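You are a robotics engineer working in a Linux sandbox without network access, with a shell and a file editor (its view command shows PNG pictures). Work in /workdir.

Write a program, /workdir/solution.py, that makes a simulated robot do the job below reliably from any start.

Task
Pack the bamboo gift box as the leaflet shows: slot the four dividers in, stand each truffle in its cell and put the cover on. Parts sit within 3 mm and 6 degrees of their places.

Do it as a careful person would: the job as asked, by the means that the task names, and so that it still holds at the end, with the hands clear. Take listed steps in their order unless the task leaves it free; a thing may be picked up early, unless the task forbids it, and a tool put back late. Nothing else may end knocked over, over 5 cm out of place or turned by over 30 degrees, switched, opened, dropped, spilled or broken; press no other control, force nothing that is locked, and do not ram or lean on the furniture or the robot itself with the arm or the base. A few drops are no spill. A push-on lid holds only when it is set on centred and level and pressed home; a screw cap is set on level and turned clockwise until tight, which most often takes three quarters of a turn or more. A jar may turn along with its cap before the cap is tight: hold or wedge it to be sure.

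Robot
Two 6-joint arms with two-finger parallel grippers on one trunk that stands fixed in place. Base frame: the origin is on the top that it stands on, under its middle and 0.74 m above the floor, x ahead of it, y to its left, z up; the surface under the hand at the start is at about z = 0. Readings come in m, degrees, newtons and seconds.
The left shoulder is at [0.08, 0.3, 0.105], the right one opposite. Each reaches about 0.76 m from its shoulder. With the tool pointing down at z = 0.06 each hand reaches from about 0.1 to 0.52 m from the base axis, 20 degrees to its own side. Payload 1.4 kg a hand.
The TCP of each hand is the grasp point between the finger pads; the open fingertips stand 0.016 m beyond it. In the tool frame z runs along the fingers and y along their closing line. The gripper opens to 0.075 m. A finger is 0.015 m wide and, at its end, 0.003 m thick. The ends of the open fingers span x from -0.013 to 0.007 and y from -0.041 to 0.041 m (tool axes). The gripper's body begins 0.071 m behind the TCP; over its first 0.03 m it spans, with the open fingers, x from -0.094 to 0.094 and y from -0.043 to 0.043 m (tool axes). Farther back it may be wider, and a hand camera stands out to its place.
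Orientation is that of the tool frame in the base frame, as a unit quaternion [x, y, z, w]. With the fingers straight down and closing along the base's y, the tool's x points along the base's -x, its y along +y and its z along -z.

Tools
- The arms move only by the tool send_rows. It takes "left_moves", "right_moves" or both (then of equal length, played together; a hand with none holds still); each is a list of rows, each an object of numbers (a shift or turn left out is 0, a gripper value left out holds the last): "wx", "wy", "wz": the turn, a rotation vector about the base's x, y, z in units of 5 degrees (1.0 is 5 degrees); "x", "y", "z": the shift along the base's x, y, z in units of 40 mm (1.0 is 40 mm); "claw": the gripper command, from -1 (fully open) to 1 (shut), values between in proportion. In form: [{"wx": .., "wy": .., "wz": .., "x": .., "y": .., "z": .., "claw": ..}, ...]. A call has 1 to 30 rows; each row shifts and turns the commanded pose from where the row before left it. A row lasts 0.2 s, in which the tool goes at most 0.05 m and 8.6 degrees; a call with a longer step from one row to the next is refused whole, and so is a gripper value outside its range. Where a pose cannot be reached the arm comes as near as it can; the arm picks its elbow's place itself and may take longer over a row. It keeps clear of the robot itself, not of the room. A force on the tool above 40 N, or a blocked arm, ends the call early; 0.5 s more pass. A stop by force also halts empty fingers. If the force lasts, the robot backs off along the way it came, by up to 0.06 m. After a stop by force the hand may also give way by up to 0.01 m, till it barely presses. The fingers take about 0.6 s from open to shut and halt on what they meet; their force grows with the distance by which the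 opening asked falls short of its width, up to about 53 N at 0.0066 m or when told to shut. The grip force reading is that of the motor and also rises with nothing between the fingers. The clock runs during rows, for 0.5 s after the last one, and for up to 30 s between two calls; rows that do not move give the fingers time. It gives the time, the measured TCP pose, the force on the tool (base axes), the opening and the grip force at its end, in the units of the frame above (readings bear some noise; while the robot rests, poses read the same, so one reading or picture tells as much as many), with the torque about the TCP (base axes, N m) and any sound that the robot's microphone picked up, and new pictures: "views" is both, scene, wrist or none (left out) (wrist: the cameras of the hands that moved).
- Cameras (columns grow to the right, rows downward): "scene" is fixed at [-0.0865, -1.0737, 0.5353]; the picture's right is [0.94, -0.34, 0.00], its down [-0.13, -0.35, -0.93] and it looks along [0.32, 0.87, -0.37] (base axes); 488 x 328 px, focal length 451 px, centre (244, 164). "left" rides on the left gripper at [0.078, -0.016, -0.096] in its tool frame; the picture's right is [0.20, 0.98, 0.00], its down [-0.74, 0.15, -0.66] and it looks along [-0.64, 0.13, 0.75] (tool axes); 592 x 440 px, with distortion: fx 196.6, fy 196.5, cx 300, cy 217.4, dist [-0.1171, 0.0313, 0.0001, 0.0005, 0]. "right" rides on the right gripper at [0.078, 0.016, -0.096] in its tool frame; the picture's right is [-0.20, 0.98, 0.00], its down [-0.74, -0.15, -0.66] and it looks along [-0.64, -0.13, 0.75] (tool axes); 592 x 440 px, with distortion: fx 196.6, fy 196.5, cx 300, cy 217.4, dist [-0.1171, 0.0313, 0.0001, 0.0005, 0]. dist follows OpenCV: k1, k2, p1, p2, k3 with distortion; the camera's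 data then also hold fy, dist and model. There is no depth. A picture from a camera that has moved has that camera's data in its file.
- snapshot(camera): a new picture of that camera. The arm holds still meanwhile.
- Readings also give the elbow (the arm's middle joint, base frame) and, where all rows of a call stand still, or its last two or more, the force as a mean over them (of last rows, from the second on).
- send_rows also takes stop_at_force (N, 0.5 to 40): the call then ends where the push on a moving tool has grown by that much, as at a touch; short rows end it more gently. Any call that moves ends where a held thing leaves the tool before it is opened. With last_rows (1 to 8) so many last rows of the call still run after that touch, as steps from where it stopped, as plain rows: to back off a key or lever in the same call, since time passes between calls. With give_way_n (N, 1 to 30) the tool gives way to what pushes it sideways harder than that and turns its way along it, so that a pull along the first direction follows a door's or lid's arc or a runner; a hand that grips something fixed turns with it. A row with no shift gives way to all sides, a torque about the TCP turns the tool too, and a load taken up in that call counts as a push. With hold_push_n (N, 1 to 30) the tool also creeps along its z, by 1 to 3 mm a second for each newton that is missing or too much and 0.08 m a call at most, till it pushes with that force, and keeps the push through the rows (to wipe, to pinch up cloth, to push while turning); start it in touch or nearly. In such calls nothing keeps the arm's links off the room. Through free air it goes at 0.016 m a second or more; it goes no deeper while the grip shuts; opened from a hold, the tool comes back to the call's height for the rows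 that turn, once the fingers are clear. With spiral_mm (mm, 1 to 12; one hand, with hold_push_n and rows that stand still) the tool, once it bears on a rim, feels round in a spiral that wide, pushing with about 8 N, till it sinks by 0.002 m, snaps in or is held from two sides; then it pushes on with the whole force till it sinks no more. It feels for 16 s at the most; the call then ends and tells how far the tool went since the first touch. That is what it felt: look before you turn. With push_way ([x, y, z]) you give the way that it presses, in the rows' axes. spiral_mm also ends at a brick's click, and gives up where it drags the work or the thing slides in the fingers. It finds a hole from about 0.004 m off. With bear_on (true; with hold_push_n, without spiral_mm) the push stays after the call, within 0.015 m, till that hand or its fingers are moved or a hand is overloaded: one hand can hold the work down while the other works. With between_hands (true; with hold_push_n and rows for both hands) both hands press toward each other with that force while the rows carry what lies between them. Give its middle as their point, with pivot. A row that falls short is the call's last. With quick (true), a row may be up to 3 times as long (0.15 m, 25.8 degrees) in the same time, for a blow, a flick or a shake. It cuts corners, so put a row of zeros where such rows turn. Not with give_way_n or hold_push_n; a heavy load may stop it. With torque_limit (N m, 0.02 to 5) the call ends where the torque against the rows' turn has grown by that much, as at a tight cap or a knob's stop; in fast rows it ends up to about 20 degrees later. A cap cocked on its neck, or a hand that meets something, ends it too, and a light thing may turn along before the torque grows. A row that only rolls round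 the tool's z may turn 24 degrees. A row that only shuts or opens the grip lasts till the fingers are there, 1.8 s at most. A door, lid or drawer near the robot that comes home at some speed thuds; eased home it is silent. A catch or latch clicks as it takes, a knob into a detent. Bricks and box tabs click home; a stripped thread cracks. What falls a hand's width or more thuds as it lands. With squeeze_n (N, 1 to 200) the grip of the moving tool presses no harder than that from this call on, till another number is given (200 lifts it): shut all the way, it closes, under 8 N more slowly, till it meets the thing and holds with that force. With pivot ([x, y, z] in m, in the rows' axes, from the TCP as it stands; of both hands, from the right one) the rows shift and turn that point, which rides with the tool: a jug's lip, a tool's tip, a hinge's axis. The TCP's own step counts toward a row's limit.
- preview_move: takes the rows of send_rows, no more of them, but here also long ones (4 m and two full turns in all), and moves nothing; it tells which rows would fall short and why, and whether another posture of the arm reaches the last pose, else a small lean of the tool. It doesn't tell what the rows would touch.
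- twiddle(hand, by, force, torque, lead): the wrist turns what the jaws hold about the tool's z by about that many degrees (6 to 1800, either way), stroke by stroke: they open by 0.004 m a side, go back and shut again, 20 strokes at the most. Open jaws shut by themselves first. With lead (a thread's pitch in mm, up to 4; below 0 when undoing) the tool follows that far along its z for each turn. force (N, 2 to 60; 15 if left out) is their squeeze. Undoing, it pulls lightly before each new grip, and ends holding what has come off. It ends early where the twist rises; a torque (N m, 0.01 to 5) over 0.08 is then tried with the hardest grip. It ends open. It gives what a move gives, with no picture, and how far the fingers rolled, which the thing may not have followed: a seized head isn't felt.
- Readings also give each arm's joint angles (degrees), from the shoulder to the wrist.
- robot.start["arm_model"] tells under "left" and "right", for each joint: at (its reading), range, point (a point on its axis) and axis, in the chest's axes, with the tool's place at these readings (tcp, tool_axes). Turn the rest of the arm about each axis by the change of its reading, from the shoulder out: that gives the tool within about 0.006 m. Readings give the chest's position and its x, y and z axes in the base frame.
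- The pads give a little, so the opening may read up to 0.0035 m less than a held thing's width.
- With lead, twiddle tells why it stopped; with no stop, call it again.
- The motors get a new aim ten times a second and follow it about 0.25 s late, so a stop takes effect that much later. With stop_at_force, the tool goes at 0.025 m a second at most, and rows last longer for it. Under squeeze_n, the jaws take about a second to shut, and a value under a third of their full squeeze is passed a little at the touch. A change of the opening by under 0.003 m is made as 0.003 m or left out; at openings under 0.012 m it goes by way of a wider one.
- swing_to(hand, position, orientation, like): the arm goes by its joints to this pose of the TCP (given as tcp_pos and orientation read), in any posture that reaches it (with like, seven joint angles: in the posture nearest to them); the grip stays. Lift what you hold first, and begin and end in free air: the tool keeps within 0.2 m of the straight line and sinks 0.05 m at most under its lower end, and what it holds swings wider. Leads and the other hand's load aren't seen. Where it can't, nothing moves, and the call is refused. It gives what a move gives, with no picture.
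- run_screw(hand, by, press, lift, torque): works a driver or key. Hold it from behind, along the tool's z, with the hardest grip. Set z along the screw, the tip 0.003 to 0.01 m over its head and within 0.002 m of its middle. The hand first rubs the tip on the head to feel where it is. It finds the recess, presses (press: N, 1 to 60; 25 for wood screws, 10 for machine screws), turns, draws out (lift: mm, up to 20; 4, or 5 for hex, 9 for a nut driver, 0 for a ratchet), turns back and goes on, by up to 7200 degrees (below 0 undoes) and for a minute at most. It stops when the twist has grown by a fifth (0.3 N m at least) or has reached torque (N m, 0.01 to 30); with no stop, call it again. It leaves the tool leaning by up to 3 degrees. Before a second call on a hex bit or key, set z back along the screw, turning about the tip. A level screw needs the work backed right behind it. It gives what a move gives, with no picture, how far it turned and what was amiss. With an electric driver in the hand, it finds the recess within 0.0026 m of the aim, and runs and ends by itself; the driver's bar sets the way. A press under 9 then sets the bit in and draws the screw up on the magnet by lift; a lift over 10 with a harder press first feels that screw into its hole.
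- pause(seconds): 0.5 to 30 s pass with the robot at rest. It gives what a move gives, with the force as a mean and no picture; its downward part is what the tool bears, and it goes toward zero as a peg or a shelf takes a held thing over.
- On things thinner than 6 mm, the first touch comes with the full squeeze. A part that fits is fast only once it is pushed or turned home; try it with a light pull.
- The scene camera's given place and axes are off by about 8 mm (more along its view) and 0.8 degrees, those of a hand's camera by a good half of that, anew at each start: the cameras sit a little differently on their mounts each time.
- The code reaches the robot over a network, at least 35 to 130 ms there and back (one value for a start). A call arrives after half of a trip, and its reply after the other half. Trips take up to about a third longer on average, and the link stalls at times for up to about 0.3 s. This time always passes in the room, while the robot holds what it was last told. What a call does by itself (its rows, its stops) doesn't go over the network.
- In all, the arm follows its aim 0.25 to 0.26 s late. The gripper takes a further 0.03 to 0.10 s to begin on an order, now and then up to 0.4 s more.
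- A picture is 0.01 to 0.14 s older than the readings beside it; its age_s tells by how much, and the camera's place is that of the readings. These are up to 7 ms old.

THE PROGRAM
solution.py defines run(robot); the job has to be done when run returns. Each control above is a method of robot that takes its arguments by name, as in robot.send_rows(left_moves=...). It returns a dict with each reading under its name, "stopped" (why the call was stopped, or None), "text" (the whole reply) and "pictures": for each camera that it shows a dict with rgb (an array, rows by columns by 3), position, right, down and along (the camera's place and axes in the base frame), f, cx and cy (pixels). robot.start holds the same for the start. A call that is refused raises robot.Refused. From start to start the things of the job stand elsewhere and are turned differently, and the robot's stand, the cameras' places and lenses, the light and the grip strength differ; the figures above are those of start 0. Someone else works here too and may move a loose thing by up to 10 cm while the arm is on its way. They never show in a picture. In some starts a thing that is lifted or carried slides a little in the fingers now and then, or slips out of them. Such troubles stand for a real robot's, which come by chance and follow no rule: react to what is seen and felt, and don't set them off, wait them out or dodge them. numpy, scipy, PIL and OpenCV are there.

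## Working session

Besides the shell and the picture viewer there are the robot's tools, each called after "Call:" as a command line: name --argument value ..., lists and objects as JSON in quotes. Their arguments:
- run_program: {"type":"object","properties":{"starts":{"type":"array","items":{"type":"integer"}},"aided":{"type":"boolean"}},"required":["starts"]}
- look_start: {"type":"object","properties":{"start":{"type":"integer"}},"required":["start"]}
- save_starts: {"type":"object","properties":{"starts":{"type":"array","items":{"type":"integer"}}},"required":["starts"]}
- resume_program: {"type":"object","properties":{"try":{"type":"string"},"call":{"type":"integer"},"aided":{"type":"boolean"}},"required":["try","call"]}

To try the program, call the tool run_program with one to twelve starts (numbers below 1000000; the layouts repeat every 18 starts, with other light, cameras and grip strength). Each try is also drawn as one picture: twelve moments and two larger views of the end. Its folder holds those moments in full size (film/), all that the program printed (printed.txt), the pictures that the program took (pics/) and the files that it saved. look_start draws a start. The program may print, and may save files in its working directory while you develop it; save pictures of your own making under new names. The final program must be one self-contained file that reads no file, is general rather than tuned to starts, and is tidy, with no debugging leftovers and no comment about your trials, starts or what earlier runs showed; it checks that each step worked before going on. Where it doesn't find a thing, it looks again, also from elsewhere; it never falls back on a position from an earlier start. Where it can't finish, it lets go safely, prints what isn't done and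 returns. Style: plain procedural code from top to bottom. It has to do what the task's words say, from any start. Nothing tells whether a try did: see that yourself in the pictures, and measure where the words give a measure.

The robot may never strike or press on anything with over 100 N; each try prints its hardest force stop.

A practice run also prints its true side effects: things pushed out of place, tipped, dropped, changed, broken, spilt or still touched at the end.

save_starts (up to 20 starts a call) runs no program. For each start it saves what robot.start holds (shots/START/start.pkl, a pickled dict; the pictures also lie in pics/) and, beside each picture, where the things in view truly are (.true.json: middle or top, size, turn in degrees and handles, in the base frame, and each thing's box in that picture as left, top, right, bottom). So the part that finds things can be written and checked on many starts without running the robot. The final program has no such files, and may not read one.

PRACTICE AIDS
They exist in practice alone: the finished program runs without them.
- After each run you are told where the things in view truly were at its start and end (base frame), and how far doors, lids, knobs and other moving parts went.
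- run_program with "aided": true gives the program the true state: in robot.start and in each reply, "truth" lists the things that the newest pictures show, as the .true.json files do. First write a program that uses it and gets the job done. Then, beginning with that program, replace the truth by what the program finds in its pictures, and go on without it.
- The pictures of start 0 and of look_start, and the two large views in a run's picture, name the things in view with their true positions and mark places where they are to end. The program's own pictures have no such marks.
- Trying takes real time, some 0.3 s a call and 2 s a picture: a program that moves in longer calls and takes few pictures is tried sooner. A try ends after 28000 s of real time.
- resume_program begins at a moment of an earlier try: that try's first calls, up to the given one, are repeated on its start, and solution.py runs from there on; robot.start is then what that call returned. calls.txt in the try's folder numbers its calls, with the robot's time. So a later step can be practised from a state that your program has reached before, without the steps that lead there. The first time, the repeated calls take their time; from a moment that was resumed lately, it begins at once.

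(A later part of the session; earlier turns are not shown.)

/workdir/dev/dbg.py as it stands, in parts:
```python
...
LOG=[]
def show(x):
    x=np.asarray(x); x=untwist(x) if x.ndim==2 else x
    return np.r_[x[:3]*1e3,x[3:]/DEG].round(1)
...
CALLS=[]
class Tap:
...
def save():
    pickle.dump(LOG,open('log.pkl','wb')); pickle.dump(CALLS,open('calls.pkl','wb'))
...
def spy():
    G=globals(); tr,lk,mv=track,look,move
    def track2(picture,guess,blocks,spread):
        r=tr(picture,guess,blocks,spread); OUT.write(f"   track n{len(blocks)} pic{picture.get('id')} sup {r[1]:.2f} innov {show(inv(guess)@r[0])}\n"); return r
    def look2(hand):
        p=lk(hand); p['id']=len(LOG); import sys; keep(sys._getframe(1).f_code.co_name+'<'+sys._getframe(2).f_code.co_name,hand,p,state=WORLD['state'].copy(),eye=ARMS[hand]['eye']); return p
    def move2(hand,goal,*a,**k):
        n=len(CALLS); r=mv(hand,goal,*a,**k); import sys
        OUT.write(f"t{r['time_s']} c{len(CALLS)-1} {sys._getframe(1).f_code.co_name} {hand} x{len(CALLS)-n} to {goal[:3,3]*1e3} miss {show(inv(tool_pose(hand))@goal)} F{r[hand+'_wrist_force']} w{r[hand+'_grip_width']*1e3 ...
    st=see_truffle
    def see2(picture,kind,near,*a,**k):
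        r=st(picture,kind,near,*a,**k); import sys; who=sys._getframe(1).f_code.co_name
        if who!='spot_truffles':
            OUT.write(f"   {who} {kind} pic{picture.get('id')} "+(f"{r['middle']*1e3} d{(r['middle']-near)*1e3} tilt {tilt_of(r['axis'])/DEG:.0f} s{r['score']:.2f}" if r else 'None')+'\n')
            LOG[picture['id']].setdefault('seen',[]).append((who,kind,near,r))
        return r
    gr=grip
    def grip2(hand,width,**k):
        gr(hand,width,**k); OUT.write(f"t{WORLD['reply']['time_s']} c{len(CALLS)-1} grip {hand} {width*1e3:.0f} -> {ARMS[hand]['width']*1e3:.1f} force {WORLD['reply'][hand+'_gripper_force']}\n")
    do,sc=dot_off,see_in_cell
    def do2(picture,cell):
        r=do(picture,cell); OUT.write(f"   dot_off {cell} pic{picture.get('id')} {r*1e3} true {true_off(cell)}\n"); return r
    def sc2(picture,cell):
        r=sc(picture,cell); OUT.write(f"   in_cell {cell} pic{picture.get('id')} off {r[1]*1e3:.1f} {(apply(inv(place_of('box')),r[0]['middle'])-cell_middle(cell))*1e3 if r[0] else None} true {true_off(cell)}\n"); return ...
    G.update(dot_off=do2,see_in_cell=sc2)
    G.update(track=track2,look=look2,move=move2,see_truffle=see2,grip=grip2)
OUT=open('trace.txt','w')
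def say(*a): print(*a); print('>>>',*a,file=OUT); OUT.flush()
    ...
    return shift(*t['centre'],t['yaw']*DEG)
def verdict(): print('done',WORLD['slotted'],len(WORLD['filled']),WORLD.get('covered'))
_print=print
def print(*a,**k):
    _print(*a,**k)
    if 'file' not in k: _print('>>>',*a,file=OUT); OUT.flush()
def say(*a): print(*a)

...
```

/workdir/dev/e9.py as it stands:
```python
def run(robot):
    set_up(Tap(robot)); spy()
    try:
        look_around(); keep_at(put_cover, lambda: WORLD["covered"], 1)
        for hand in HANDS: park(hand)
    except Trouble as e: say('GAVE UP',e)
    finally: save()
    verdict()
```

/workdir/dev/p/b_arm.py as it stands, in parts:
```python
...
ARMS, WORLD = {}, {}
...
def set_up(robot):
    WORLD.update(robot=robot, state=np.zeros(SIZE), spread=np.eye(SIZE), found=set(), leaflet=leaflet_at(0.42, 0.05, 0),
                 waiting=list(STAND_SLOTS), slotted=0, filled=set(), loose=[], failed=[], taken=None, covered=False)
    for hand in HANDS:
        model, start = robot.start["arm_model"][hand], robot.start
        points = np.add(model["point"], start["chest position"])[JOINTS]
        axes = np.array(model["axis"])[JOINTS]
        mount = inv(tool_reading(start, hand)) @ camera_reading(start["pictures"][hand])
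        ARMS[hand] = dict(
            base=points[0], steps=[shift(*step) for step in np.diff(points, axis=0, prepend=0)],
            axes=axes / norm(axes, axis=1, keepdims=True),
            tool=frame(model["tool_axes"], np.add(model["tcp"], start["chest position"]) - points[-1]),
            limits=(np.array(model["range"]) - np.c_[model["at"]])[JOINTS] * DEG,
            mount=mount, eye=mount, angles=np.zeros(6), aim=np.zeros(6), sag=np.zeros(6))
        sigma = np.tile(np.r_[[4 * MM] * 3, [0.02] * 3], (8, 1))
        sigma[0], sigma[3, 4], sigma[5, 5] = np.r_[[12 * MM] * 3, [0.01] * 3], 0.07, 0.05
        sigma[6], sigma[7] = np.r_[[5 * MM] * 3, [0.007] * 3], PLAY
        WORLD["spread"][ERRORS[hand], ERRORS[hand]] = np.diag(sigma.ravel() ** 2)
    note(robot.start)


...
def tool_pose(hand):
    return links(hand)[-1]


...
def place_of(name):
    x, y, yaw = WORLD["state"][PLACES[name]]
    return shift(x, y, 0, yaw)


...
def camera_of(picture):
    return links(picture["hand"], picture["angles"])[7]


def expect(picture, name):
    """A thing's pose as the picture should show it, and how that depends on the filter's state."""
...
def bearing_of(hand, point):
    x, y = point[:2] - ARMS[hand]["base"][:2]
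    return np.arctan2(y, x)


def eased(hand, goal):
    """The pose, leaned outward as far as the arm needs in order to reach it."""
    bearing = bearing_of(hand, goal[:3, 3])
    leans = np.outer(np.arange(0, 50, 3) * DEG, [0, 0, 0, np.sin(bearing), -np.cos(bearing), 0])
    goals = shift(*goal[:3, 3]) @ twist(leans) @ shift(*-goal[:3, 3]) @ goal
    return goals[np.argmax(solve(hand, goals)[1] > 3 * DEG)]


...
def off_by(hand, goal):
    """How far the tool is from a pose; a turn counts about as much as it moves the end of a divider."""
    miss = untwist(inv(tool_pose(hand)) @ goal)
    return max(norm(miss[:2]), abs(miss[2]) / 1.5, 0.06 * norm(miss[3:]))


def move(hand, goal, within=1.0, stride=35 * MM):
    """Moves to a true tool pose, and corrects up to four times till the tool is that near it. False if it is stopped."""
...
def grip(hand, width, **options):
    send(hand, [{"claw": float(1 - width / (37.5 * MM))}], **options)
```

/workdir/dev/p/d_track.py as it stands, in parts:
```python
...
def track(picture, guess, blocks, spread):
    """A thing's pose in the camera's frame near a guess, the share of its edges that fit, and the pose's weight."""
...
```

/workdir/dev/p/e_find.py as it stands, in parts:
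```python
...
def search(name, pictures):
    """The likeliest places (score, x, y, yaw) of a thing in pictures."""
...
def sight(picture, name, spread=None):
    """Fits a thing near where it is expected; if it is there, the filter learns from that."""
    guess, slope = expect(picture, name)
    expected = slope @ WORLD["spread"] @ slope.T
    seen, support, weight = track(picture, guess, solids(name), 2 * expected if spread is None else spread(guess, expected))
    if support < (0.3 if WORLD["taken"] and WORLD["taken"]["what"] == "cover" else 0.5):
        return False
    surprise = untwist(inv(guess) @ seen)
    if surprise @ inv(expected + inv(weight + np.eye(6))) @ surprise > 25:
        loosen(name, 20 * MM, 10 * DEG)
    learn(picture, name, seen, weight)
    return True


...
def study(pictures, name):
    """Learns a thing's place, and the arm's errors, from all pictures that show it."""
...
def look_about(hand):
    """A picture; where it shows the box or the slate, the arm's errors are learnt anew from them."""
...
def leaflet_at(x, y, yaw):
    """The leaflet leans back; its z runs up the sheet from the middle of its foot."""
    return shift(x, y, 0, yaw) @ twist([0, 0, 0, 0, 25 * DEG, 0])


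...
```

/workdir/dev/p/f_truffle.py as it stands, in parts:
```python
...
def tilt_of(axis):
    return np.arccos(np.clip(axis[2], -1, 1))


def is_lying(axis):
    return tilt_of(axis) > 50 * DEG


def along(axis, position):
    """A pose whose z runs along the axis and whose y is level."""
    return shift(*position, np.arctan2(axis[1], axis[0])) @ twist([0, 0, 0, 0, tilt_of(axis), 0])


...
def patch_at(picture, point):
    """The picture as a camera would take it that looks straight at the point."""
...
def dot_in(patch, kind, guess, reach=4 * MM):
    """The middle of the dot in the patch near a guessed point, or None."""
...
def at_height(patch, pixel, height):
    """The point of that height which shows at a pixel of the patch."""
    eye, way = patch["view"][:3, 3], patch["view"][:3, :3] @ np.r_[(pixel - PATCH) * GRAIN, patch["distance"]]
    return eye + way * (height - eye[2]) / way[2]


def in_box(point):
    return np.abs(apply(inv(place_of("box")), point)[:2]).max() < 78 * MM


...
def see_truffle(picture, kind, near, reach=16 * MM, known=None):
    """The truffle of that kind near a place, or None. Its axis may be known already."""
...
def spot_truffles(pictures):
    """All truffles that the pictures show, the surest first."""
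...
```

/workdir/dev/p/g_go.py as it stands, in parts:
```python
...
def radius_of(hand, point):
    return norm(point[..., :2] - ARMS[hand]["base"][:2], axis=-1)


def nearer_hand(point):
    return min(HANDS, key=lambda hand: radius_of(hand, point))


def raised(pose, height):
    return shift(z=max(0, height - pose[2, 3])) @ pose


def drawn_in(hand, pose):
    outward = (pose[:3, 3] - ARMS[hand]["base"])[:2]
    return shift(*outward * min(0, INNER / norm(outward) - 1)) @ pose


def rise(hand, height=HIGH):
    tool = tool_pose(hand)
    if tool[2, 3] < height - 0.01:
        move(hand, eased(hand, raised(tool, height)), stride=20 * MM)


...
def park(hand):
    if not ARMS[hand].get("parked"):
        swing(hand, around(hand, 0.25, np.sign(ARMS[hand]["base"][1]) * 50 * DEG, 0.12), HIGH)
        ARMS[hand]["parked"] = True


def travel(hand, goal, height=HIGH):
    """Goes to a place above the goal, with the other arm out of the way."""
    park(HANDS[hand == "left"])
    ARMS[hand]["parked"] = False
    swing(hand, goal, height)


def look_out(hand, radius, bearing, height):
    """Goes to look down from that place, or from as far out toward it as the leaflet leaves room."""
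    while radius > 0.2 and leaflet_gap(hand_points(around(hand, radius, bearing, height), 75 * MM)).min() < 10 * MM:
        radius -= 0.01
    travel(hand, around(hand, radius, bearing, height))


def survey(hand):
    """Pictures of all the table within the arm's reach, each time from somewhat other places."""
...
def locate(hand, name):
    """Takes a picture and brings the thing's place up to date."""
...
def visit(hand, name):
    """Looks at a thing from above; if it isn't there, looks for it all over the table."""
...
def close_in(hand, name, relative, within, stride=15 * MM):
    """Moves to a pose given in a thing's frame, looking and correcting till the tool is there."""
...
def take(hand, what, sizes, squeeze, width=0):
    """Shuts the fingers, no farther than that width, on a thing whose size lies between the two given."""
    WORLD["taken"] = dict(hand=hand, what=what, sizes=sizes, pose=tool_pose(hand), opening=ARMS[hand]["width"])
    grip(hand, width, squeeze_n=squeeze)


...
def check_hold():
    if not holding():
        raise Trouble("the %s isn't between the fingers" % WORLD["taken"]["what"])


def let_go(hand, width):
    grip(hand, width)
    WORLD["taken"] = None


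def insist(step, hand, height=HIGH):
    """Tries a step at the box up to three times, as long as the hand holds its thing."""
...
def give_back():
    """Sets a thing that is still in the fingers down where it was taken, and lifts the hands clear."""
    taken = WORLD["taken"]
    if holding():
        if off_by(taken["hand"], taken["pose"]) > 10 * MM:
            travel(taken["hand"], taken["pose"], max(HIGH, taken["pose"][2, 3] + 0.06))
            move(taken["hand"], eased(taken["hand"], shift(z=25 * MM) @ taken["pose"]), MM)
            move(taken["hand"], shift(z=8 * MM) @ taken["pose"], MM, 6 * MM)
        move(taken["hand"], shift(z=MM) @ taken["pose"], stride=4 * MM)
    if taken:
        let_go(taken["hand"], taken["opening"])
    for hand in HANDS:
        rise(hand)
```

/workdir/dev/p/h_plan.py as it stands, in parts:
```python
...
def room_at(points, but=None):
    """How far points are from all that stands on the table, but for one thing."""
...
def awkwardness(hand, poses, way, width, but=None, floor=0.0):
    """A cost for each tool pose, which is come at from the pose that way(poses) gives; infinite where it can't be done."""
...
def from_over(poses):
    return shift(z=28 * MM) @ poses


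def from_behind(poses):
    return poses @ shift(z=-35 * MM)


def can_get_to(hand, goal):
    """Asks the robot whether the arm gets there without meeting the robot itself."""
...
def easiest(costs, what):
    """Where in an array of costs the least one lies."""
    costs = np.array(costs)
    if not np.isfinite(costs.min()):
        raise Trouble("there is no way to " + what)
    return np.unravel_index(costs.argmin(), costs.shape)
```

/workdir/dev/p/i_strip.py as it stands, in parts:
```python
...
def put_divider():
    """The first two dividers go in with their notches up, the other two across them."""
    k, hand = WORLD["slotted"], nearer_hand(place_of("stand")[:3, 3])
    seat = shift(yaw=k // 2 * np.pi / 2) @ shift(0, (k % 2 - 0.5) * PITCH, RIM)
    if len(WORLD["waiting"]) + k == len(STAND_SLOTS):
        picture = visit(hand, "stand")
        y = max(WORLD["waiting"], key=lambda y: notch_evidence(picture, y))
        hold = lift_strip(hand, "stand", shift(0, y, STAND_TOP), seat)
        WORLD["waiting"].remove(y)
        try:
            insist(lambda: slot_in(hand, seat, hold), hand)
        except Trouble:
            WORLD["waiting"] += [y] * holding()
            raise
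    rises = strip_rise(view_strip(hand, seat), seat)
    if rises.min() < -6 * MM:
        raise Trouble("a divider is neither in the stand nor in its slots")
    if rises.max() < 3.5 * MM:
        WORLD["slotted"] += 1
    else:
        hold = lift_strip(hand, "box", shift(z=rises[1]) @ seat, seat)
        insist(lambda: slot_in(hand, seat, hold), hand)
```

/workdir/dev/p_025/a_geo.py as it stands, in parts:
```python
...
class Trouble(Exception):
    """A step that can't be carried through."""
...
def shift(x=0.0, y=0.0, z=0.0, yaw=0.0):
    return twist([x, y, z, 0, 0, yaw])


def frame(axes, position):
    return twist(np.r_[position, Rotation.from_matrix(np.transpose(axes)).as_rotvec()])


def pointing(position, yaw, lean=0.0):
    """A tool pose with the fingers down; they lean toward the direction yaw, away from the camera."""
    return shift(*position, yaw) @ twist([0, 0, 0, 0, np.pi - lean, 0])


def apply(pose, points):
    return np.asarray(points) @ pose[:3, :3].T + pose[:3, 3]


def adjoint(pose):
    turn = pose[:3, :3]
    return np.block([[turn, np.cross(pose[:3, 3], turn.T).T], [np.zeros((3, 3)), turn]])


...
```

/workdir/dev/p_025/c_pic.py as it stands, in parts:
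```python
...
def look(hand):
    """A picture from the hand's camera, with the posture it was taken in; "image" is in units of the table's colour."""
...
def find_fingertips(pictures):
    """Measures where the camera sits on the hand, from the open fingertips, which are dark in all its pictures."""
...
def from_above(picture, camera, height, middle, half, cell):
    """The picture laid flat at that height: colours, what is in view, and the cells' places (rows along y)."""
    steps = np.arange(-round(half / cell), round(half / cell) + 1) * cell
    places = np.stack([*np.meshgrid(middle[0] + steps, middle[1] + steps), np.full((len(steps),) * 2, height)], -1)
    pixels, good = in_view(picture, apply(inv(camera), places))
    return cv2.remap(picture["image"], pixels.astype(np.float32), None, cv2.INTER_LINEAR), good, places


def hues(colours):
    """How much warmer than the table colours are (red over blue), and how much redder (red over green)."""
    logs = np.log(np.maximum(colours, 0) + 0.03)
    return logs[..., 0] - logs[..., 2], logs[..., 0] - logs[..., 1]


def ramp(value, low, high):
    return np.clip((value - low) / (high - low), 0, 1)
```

View /workdir/start0/pics/000_scene.png

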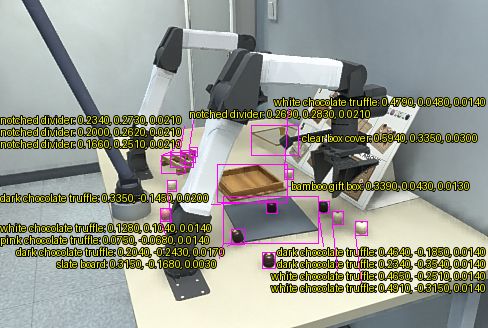

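View /workdir/tmp/lay.png

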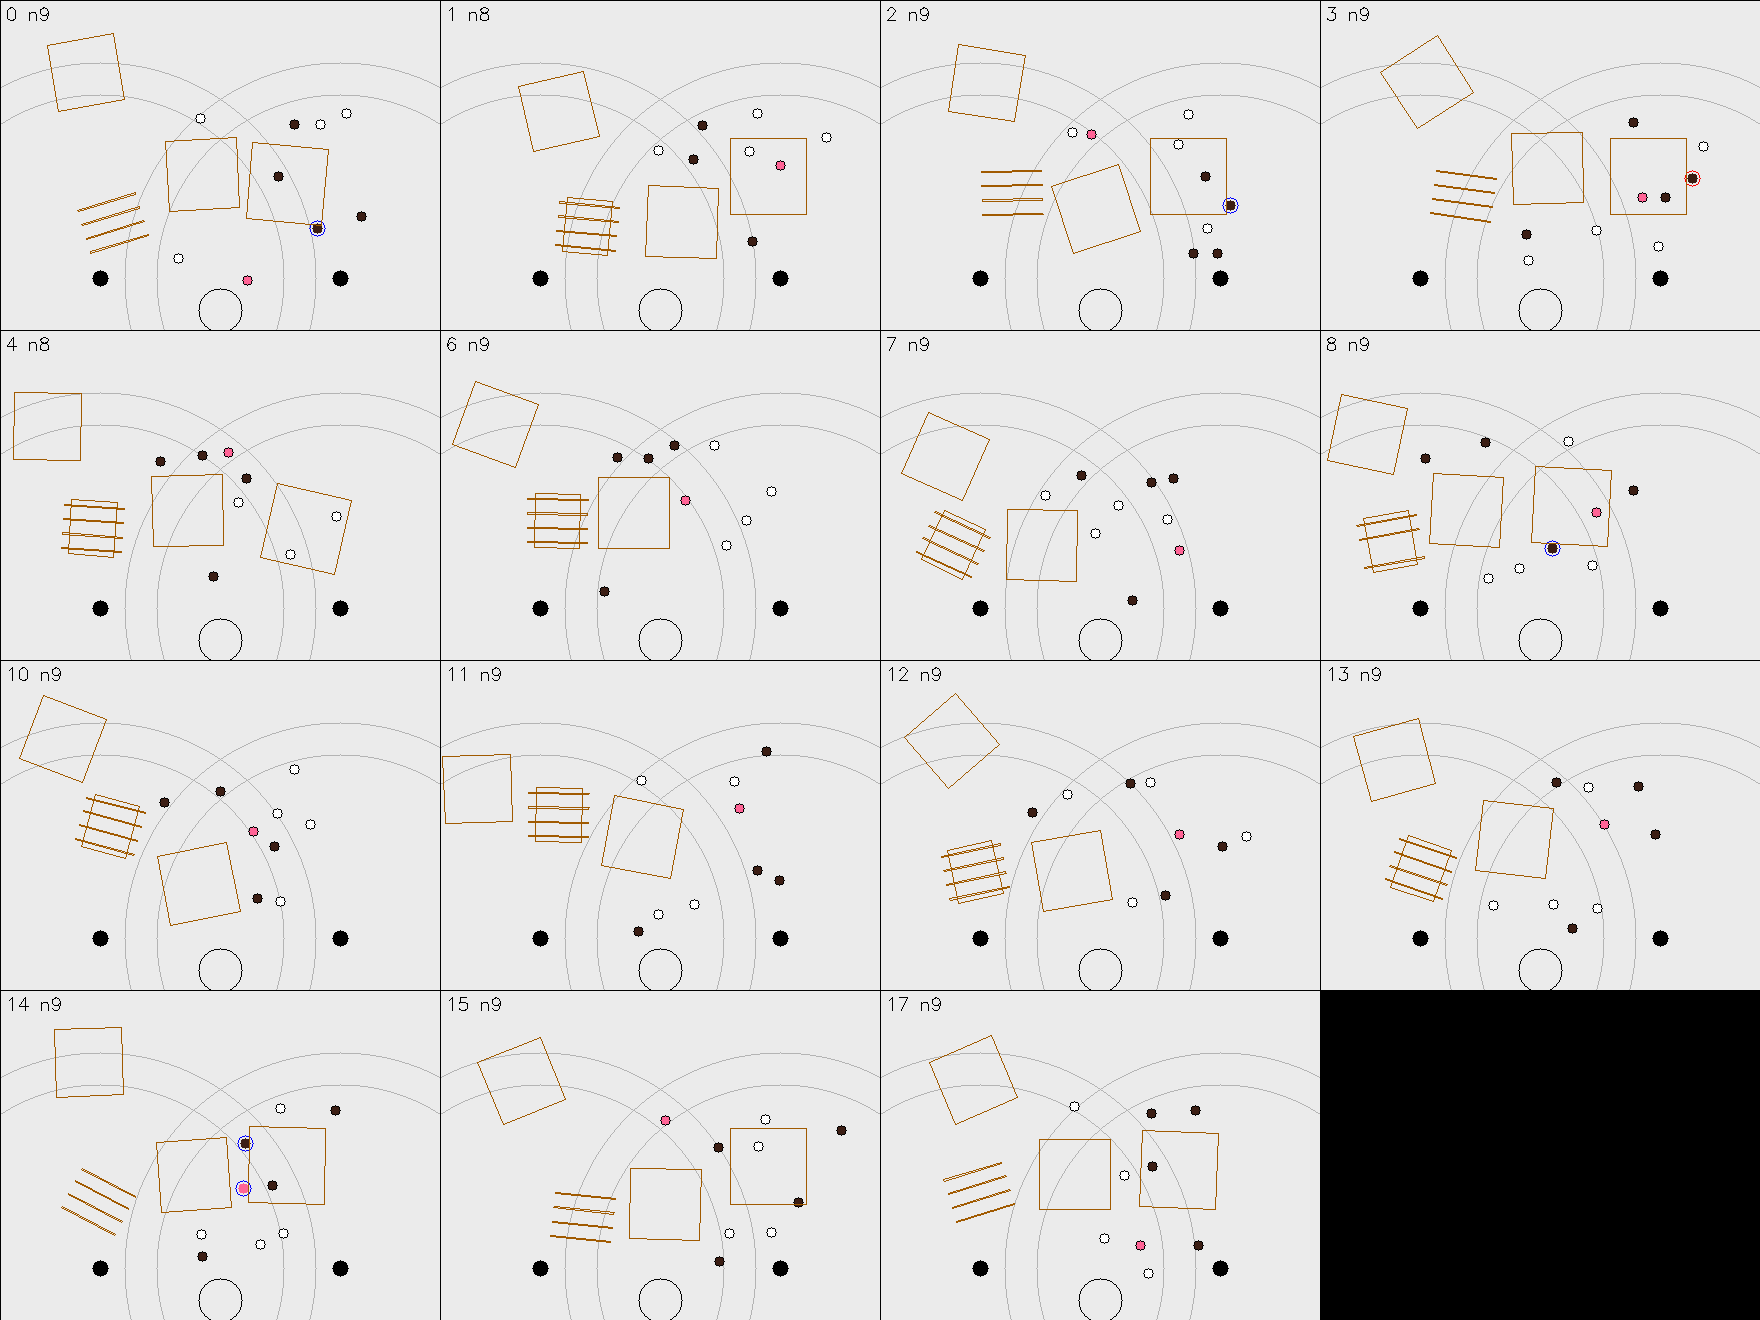

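```bash
cd /workdir/dev; cat > p/j_pack.py <<'EOF'
# ---------------------------------------------------------------- the truffles

CELLS = {(i, j): KINDS[abs(i) + abs(j)] for i in (-1, 0, 1) for j in (-1, 0, 1)}
WIDE, NARROW = 41 * MM, 31 * MM
CELL_YAWS = np.array([quarter * 90 + extra for quarter in range(4) for extra in (-15, 0, 15)]) * DEG
YAWS = np.arange(0, 360, 15) * DEG
# Where a truffle's middle lies in the tool's frame when it is taken round its waist, and when it is taken by its top.
BY_THE_WAIST, BY_THE_TOP = np.array([[-1.5, 0, 12.5], [-1.5, 0, 21.5]]) * MM


def cell_middle(cell):
    return np.array([cell[0] * PITCH, cell[1] * PITCH, FLOOR + HALF_HEIGHT])


def cell_of(truffle):
    return tuple(int(k) for k in np.round(apply(inv(place_of("box")), truffle["middle"])[:2] / PITCH))


def failures_at(truffle):
    return sum(norm(truffle["middle"] - place) < 20 * MM for place in WORLD["failed"])


def list_truffles(pictures):
    """Notes the truffles that are still to be packed, and the places where the table is bare."""
    study(pictures, "slate")
    found = [one for one in spot_truffles(pictures) if cell_of(one) not in WORLD["filled"]]
    found.sort(key=lambda one: 0.25 * failures_at(one) - one["score"])
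    wanted = [kind for cell, kind in CELLS.items() if cell not in WORLD["filled"]]
    WORLD["loose"] = [one for kind in KINDS for one in [one for one in found if one["kind"] == kind][:wanted.count(kind)]]
    total = count = 0
    for picture in pictures:
        camera = camera_of(picture)
        colours, good, places = from_above(picture, camera, 0, (0.3, 0), 0.3, 10 * MM)
        weight = good / norm(places - camera[:3, 3], axis=-1) ** 4
        total, count = total + weight * (colours.mean(-1) > 0.65) * (np.abs(hues(colours)[0]) < 0.15), count + weight
    WORLD["bare"] = places[cv2.erode(total / (count + 1), np.ones((7, 7)), borderValue=0) > 0.5]


def inspect(truffle):
    """Looks steeply down on a truffle, which shows best how it rests, and renews its place and those of its neighbours."""
    for _ in range(3):
        hand, place = nearer_hand(truffle["middle"]), truffle["middle"]
        look_out(hand, np.clip(radius_of(hand, place) + 0.02, 0.16, 0.44), bearing_of(hand, place), 0.1)
        picture, truffle["score"] = look_about(hand), 0
        for one in WORLD["loose"]:
            seen = norm(one["middle"] - place) < 0.08 and see_truffle(picture, one["kind"], one["middle"], 20 * MM)
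            if seen and seen["score"] > 1.2:
                one.update(seen)
        if truffle["score"]:
            return
        others = [one["middle"] for one in WORLD["loose"] if one is not truffle]
        strays = [one for one in spot_truffles([picture]) if one["kind"] == truffle["kind"] and one["score"] > 1.2
                  and cell_of(one) not in WORLD["filled"] and all(norm(one["middle"] - other) > 25 * MM for other in others)]
        if not strays:
            break
        truffle.update(strays[0])
    raise Trouble("a %s truffle isn't where it was" % truffle["kind"])


def holds(leans, yaws, middle=BY_THE_WAIST):
    """Tool poses in a truffle's frame, for each lean and yaw."""
    return np.array([[pointing((0, 0, 0), yaw, lean) @ shift(*-middle) for yaw in yaws] for lean in leans])


def cell_costs(hand, cell, options):
    poses = place_of("box") @ shift(*cell_middle(cell)) @ options.reshape(-1, 4, 4)
    return awkwardness(hand, poses, from_over, NARROW).reshape(options.shape[:2])


def plan_pick(truffle, cell):
    """The hand, its pose, its way there and its opening; if it can be, such that the truffle goes straight to its cell."""
    leans = np.array([-32, -24, -12, 0, 8, 16, 24, 30, 36]) * DEG
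    if is_lying(truffle["axis"]):
        leans = np.outer([1, -1], tilt_of(truffle["axis"]) - np.array([36, 28, 20, 0]) * DEG).ravel()
    way, width = (from_over, NARROW) if in_box(truffle["middle"]) else (from_behind, WIDE)
    grasps = along(truffle["axis"], truffle["middle"]) @ np.array([holds(leans, YAWS), holds(leans, YAWS, BY_THE_TOP)])
    costs = np.array([awkwardness(hand, grasps.reshape(-1, 4, 4), way, width, truffle) for hand in HANDS])
    onward = np.array([cell_costs(hand, cell, holds(leans, CELL_YAWS)).min(1) for hand in HANDS])
    onward = np.minimum(onward, 8) + 10 * ramp(np.abs(leans), 36 * DEG, 120 * DEG)
    costs = costs.reshape(-1, *grasps.shape[:3]) + onward[:, None, :, None]
    costs[:, 1] += 4
    for _ in range(120):
        at = easiest(costs, "take the %s truffle" % truffle["kind"])
        hand, grasp = HANDS[at[0]], grasps[at[1:]]
        if can_get_to(hand, grasp) and can_get_to(hand, way(grasp)):
            return hand, grasp, way, width
        costs[at] = np.inf
    raise Trouble("the robot is in its own way at the %s truffle" % truffle["kind"])


def see_again(hand, truffle, reach):
    """Brings a truffle's place up to date by a new picture; tells how far it lies from where it was thought to be."""
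    seen = see_truffle(look_about(hand), truffle["kind"], truffle["middle"], reach, truffle["axis"])
    if not seen or seen["score"] < 1.1:
        raise Trouble("a %s truffle has moved" % truffle["kind"])
    moved, truffle["middle"] = seen["middle"] - truffle["middle"], seen["middle"]
    return moved


def take_gently(hand):
    """Shuts the fingers on a truffle from close by and only a little past its width, so that they leave no dent."""
    for width in np.array([24.3, 23.5, 23.5, 22.5, 21.5]) * MM:
        grip(hand, width + 6.7 * MM, squeeze_n=1)
        take(hand, "truffle", (18 * MM, 29 * MM), 1, width)
        if ARMS[hand]["force"] > 1.85:
            break
    check_hold()


def pick_truffle(truffle, cell):
    """Takes the truffle; gives the hand, its lean against the truffle and the truffle's middle in the tool's frame."""
    hand, grasp, way, width = plan_pick(truffle, cell)
    travel(hand, way(way(grasp)))
    grip(hand, width)
    move(hand, eased(hand, shift(z=12 * MM) @ way(grasp)), 3 * MM, 20 * MM)
    grasp = shift(*see_again(hand, truffle, 20 * MM)) @ grasp
    for step in (way, np.copy):
        for _ in range(3):
            move(hand, step(grasp), MM, 8 * MM)
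            grasp = shift(*see_again(hand, truffle, 10 * MM)) @ grasp
            if off_by(hand, step(grasp)) < 2.2 * MM:
                break
    if off_by(hand, grasp) > 5 * MM:
        raise Trouble("the %s hand doesn't get to a truffle" % hand)
    held = inv(tool_pose(hand)) @ along(truffle["axis"], truffle["middle"])
    take_gently(hand)
    move(hand, way(tool_pose(hand)), stride=10 * MM)
    check_hold()
    WORLD["loose"] = [one for one in WORLD["loose"] if one is not truffle]
    return hand, np.arctan2(-held[0, 2], -held[2, 2]), held[:3, 3] * [1, 0, 1]


def dot_off(picture, cell, hang=0.0):
    """How far the dot of a truffle that stands in a cell, or hangs so much higher, is from the cell's middle."""
    top = apply(place_of("box"), cell_middle(cell) + (DOT + hang) * UP)
    patch = patch_at(picture, top)
    dot = dot_in(patch, CELLS[cell], top, 9 * MM)
    if dot is None:
        raise Trouble("the top of a %s truffle isn't to be seen in its cell" % CELLS[cell])
    return (apply(inv(place_of("box")), at_height(patch, dot, top[2])) - cell_middle(cell))[:2]


def see_in_cell(picture, cell):
    """The truffle in a cell, or None, and how far it is from standing in the cell's middle."""
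    middle = apply(place_of("box"), cell_middle(cell))
    seen = see_truffle(picture, CELLS[cell], middle, 12 * MM)
    return seen, norm((seen["middle"] - middle)[:2]) if seen and not is_lying(seen["axis"]) else np.inf


def set_in_cell(hand, options, cell):
    """Stands the truffle in its cell, and shifts it till it stays in the middle when it is let go."""
    goal = shift(*cell_middle(cell)) @ options[easiest(cell_costs(hand, cell, options), "reach the cell")]
    travel(hand, place_of("box") @ goal)
    locate(hand, "box")
    close_in(hand, "box", shift(z=30 * MM) @ goal, 1.5 * MM)
    for tries_left in range(7, -1, -1):
        check_hold()
        close_in(hand, "box", shift(z=4 * MM) @ goal, MM, 6 * MM)
        move(hand, place_of("box") @ shift(z=-2.5 * MM) @ goal, stride=2 * MM)
        picture = locate(hand, "box")
        tool = inv(place_of("box")) @ tool_pose(hand)
        off = dot_off(picture, cell, max(0, (tool - goal)[2, 3] + 1.5 * MM))
        if norm(off) < 1.4 * MM or not tries_left:
            let_go(hand, NARROW)
            off = dot_off(locate(hand, "box"), cell)
            if not (tries_left and 1.8 * MM < norm(off) < 4.5 * MM):
                break
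            take_gently(hand)
            tool = inv(place_of("box")) @ tool_pose(hand)
            goal[2, 3] = tool[2, 3] + 1.5 * MM
        goal[:2, 3] = tool[:2, 3] - off


def check_cell(hand, cell):
    """Draws the hand out of a cell; a truffle that doesn't stand in its middle is noted as loose again."""
    move(hand, from_over(tool_pose(hand)), stride=8 * MM)
    seen, off = see_in_cell(locate(hand, "box"), cell)
    if not seen:
        raise Trouble("a %s truffle isn't to be seen in its cell" % CELLS[cell])
    if off < min(2.1 + 0.25 * failures_at(seen), 2.6) * MM:
        WORLD["filled"].add(cell)
    else:
        WORLD["failed"].append(seen["middle"])
        WORLD["loose"].append(seen)


def set_aside(hand, kind, lean, middle):
    """Sets the truffle on the bare table where both hands can get at it, as nearly upright as the hand can lean."""
    spots = WORLD["bare"] + HALF_HEIGHT * UP
    far = np.maximum(*[radius_of(one, spots) for one in HANDS])
    spots = spots[np.argsort(10 * ramp(far, 0.4, 0.6) + 5 * ramp(room_at(spots), 80 * MM, 25 * MM) + 3 * ramp(spots[:, 0], 0.2, 0.1))]
    reachable = np.clip(lean, -33 * DEG, 38 * DEG)
    for spot in spots[:200:10]:
        poses = shift(*spot + 5 * MM * ramp(abs(lean - reachable), 0, 20 * DEG) * UP) @ holds([reachable], YAWS, middle)[0]
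        costs = awkwardness(hand, poses, from_over, WIDE)
        pose = poses[costs.argmin()]
        if np.isfinite(costs.min()) and can_get_to(hand, pose):
            travel(hand, pose)
            move(hand, from_over(pose), 2 * MM, 20 * MM)
            look_about(hand)
            check_hold()
            move(hand, pose, stride=5 * MM)
            let_go(hand, WIDE)
            move(hand, eased(hand, from_behind(tool_pose(hand))), stride=10 * MM)
            WORLD["loose"].append(dict(kind=kind, middle=spot, axis=UP))
            return
    raise Trouble("there is no room to set a truffle down")


def check_cells():
    """Looks at all the cells with each hand; where neither shows a truffle in place, the cell counts as open again."""
    offs = []
    for hand in HANDS:
        picture = visit(hand, "box")
        offs.append([see_in_cell(picture, cell)[1] for cell in CELLS])
    WORLD["filled"] = {cell for cell, off in zip(CELLS, np.min(offs, 0)) if off < 2.8 * MM}


def put_truffle():
    """Brings one truffle to its cell, or to a place from which it can get there."""
    if not WORLD["loose"]:
        list_truffles(survey("left") + survey("right") + [visit("right", "box")])
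    if not WORLD["loose"]:
        raise Trouble("no more truffles are to be found")
    truffle = min(WORLD["loose"], key=lambda one: (not in_box(one["middle"]), failures_at(one), "score" in one, one["middle"][1]))
    try:
        inspect(truffle)
        cell = min((cell for cell, kind in CELLS.items() if kind == truffle["kind"] and cell not in WORLD["filled"]),
                   key=lambda cell: (cell != cell_of(truffle), radius_of("right", apply(place_of("box"), cell_middle(cell)))))
        hand, lean, middle = pick_truffle(truffle, cell)
        options = holds([lean], CELL_YAWS, middle)
        if cell_costs(hand, cell, options).min() < 9:
            insist(lambda: set_in_cell(hand, options, cell), hand)
            check_cell(hand, cell)
        else:
            set_aside(hand, truffle["kind"], lean, middle)
    except Trouble:
        WORLD["failed"].append(truffle["middle"])
        WORLD["loose"] = []
        raise
    if len(WORLD["filled"]) == len(CELLS):
        check_cells()
EOF
cat > p/k_cover.py <<'EOF'
# ---------------------------------------------------------------- the cover
# The cover's frame lies in the middle of its lower edge.

KNOB_GRIP, CARRY = 46 * MM, 0.125
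COVER_CORNERS = np.array([(x, y, 0) for x in (-84, 84) for y in (-84, 84)]) * MM


def seats_for(hold):
    return np.array([shift(z=FLOOR, yaw=quarter * np.pi / 2) @ hold for quarter in range(4)])


def seat_costs(hand, hold):
    return awkwardness(hand, place_of("box") @ seats_for(hold), lambda poses: shift(z=45 * MM) @ poses, 30 * MM, "cover")


def see_cover(picture, guess):
    """The cover's pose in the camera's frame near a guess, or None."""
    pivot = adjoint(shift(z=KNOB_GRIP + 5 * MM))
    for scale in (1, 3):
        spread = pivot @ np.diag(scale * np.r_[[3 * MM] * 3, 3 * DEG, 3 * DEG, 5 * DEG]) ** 2 @ pivot.T
        seen, support, _ = track(picture, guess, COVER, spread)
        if support > 0.45:
            return seen
    return None


def held_cover(picture, hold):
    """The tool's pose in the frame of the cover that it holds."""
    check_hold()
    eye = ARMS[picture["hand"]]["eye"]
    seen = see_cover(picture, inv(hold @ eye))
    if seen is None:
        raise Trouble("the cover isn't to be seen in the hand")
    return inv(eye @ seen)


def cover_on_box(hand):
    """The cover's pose in the frame of the box, or None if it isn't there."""
    picture = visit(hand, "box")
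    box = expect(picture, "box")[0]
    seen = see_cover(picture, box @ shift(z=FLOOR))
    return None if seen is None else inv(box) @ seen


def lift_cover(hand, name, rest):
    """Takes the cover by its knob from where it rests in that thing's frame, and gives the tool's pose in its frame."""
    options = np.array([pointing((0, 0, KNOB_GRIP), yaw, lean * DEG) @ shift(z=-16 * MM)
                        for lean in (0, 10, 18, 24, 30, 36) for yaw in YAWS])
    costs = awkwardness(hand, place_of(name) @ rest @ options, from_behind, WIDE, "cover", rest[2, 3] + COVER_TOP)
    costs = [cost + seat_costs(hand, hold).min() if np.isfinite(cost) else cost for cost, hold in zip(costs, options)]
    hold = options[easiest(costs, "carry the cover to the box")]
    travel(hand, place_of(name) @ rest @ from_behind(hold), 0.11)
    grip(hand, WIDE)
    close_in(hand, name, rest @ from_behind(hold), 2 * MM)
    close_in(hand, name, rest @ hold, 1.2 * MM, 6 * MM)
    take(hand, "cover", (8 * MM, 26 * MM), 25)
    check_hold()
    level = raised(tool_pose(hand), CARRY)
    rise(hand, CARRY)
    if name == "cover":
        move(hand, eased(hand, drawn_in(hand, level)), stride=25 * MM)
    return held_cover(look(hand), hold)


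def lower_cover(hand, hold):
    """Lowers the cover that the hand holds over the walls of the box, watching that no corner stays behind."""
    quarter, = easiest(seat_costs(hand, hold), "reach the box with the cover")
    travel(hand, place_of("box") @ seats_for(hold)[quarter], CARRY)
    hold = held_cover(locate(hand, "box"), hold)
    for height, within in ((45, 2), (30, 1), (22, 0.7), (14, 1), (7, 2), (-0.5, 3)):
        picture = close_in(hand, "box", shift(z=height * MM) @ seats_for(hold)[quarter], within * MM, 6 * MM)
        hold = held_cover(picture, hold)
        if height < 20 and apply(tool_pose(hand) @ inv(hold), COVER_CORNERS)[:, 2].max() > FLOOR + (height + 5) * MM:
            raise Trouble("the cover doesn't go down over the box")


def put_cover():
    """Puts the cover on, or sees that it is home; one that rides on the walls is lifted and put on afresh."""
    hand = nearer_hand(place_of("cover")[:3, 3])
    rest = cover_on_box(hand) if WORLD["cover"] == "on" else None
    if rest is None:
        visit(hand, "cover")
        hold = lift_cover(hand, "cover", np.eye(4))
    elif apply(rest, COVER_CORNERS)[:, 2].max() > FLOOR + 7 * MM:
        hold = lift_cover(hand, "box", rest)
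    else:
        WORLD["cover"] = "home"
        return
    WORLD["cover"] = "on"
    insist(lambda: lower_cover(hand, hold), hand, CARRY)
    let_go(hand, WIDE)
    move(hand, eased(hand, from_behind(tool_pose(hand))), stride=10 * MM)
    rise(hand, CARRY)
EOF
cat > p/m_main.py <<'EOF'
# ---------------------------------------------------------------- the job

def look_around():
    """Finds all the things, and learns from them how each arm truly sits."""
    pictures, needed = [], ("box", "stand", "cover")
    for hand in HANDS:
        own = survey(hand)
        find_fingertips(own)
        for name in needed:
            if (name == "box" or name not in WORLD["found"]) and not study(own, name):
                study(survey(hand), name)
        pictures += own
        WORLD["leaflet"] = leaflet_at(*search("leaflet", pictures)[0][1:])
    for name in needed:
        if name not in WORLD["found"]:
            raise Trouble("the %s is not to be found" % name)
    list_truffles(pictures)


def keep_at(step, done, turns):
    """Repeats a step till its work is done; after trouble it lets go and starts the step afresh."""
    for _ in range(turns):
        try:
            step()
        except Trouble as trouble:
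            print("Starting a step afresh, as", trouble)
            give_back()
        if done():
            return
    raise Trouble("a step has failed too often")


def run(robot):
    set_up(robot)
    try:
        look_around()
        keep_at(put_divider, lambda: WORLD["slotted"] == len(STAND_SLOTS), 10)
        keep_at(put_truffle, lambda: len(WORLD["filled"]) == len(CELLS), 28)
        keep_at(put_cover, lambda: WORLD["cover"] == "home", 6)
    except (Trouble, robot.Refused) as trouble:
        print("Giving up, as", trouble)
    try:
        give_back()
        for hand in HANDS:
            park(hand)
    except (Trouble, robot.Refused) as trouble:
        print("The hands aren't drawn back, as", trouble)
    if WORLD["cover"] == "home":
        print("The box is packed.")
    else:
        print("Not done: %d of the dividers, %d of the truffles and the cover."
              % (len(STAND_SLOTS) - WORLD["slotted"], len(CELLS) - len(WORLD["filled"])))
EOF
python - <<'EOF'
import re
def sub(f,a,b):
    s=open(f).read(); assert s.count(a)==1,(f,a,s.count(a)); open(f,'w').write(s.replace(a,b))
sub('p/b_arm.py','taken=None, covered=False)','taken=None, cover="off")')
sub('p/e_find.py','if support < (0.3 if WORLD["taken"] and WORLD["taken"]["what"] == "cover" else 0.5):','if support < (0.3 if name == "box" and WORLD["cover"] == "on" else 0.5):')
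sub('p/g_go.py',', pose=tool_pose(hand), opening=ARMS[hand]["width"])',', pose=tool_pose(hand))')
sub('p/g_go.py','let_go(taken["hand"], taken["opening"])','let_go(taken["hand"], max(15 * MM, ARMS[taken["hand"]]["width"] + 8 * MM))')
sub('p/i_strip.py','if rises.min() < -6 * MM:','if np.median(rises) < -6 * MM:')
sub('p/i_strip.py','if rises.max() < 3.5 * MM:','if rises.max() < 6 * MM:')
sub('dbg.py','''n=len(CALLS); r=mv(hand,goal,*a,**k); import sys''','''n=len(CALLS); ok=mv(hand,goal,*a,**k); r=WORLD['reply']; import sys''')
sub('dbg.py','''OUT.flush(); return r
    st=''','''OUT.flush(); return ok
    st=''')
sub('dbg.py','''def do2(picture,cell):
        r=do(picture,cell); OUT.write(f"   dot_off {cell} pic''','''def do2(picture,cell,hang=0):
        r=do(picture,cell,hang); OUT.write(f"   dot_off {cell} hang {hang*1e3:.1f} pic''')
sub('dbg.py','''    G.update(dot_off=do2,see_in_cell=sc2)''','''    sr,hs,cb=strip_rise,held_strip,cover_on_box
    def sr2(picture,seat):
        r=sr(picture,seat); OUT.write(f"   strip_rise pic{picture.get('id')} {r*1e3}\\n"); LOG[picture['id']]['seat']=seat; return r
    def hs2(picture,hold):
        r=hs(picture,hold); OUT.write(f"   held_strip pic{picture.get('id')} {(r-hold)[0,3]*1e3:.1f}\\n"); return r
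    def cb2(hand):
        r=cb(hand); OUT.write(f"   cover_on_box {None if r is None else show(r)}\\n"); return r
    G.update(dot_off=do2,see_in_cell=sc2,strip_rise=sr2,held_strip=hs2,cover_on_box=cb2)''')
sub('dbg.py',"WORLD.get('covered'))","WORLD.get('cover'),'calls',len(CALLS),'pics',len(LOG),'cpu',round(time.process_time()))")
sub('dbg.py',"who=sys._getframe(1).f_code.co_name","who=sys._getframe(1).f_code.co_name")
sub('dbg.py',"sys._getframe(1).f_code.co_name+'<'+sys._getframe(2).f_code.co_name,hand,p","sys._getframe(1).f_code.co_name+'<'+sys._getframe(2).f_code.co_name+'<'+sys._getframe(3).f_code.co_name,hand,p")
open('e8.py','w').write('''run0=run
def run(robot):
    spy()
    try: run0(Tap(robot))
    finally: save()
    verdict()
''')
open('e9.py','w').write('''def run(robot):
    set_up(Tap(robot)); spy()
    try:
        look_around(); keep_at(put_cover, lambda: WORLD["cover"]=="home", 3)
        for hand in HANDS: park(hand)
    except Trouble as e: say('GAVE UP',e)
    finally: save()
    verdict()
''')
EOF
./mk dbg e8; python -c "exec(open('/workdir/solution.py').read().replace(\"open('trace.txt','w')\",'None'))"; wc -l ../solution.py
```

```text
1816 ../solution.py
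```

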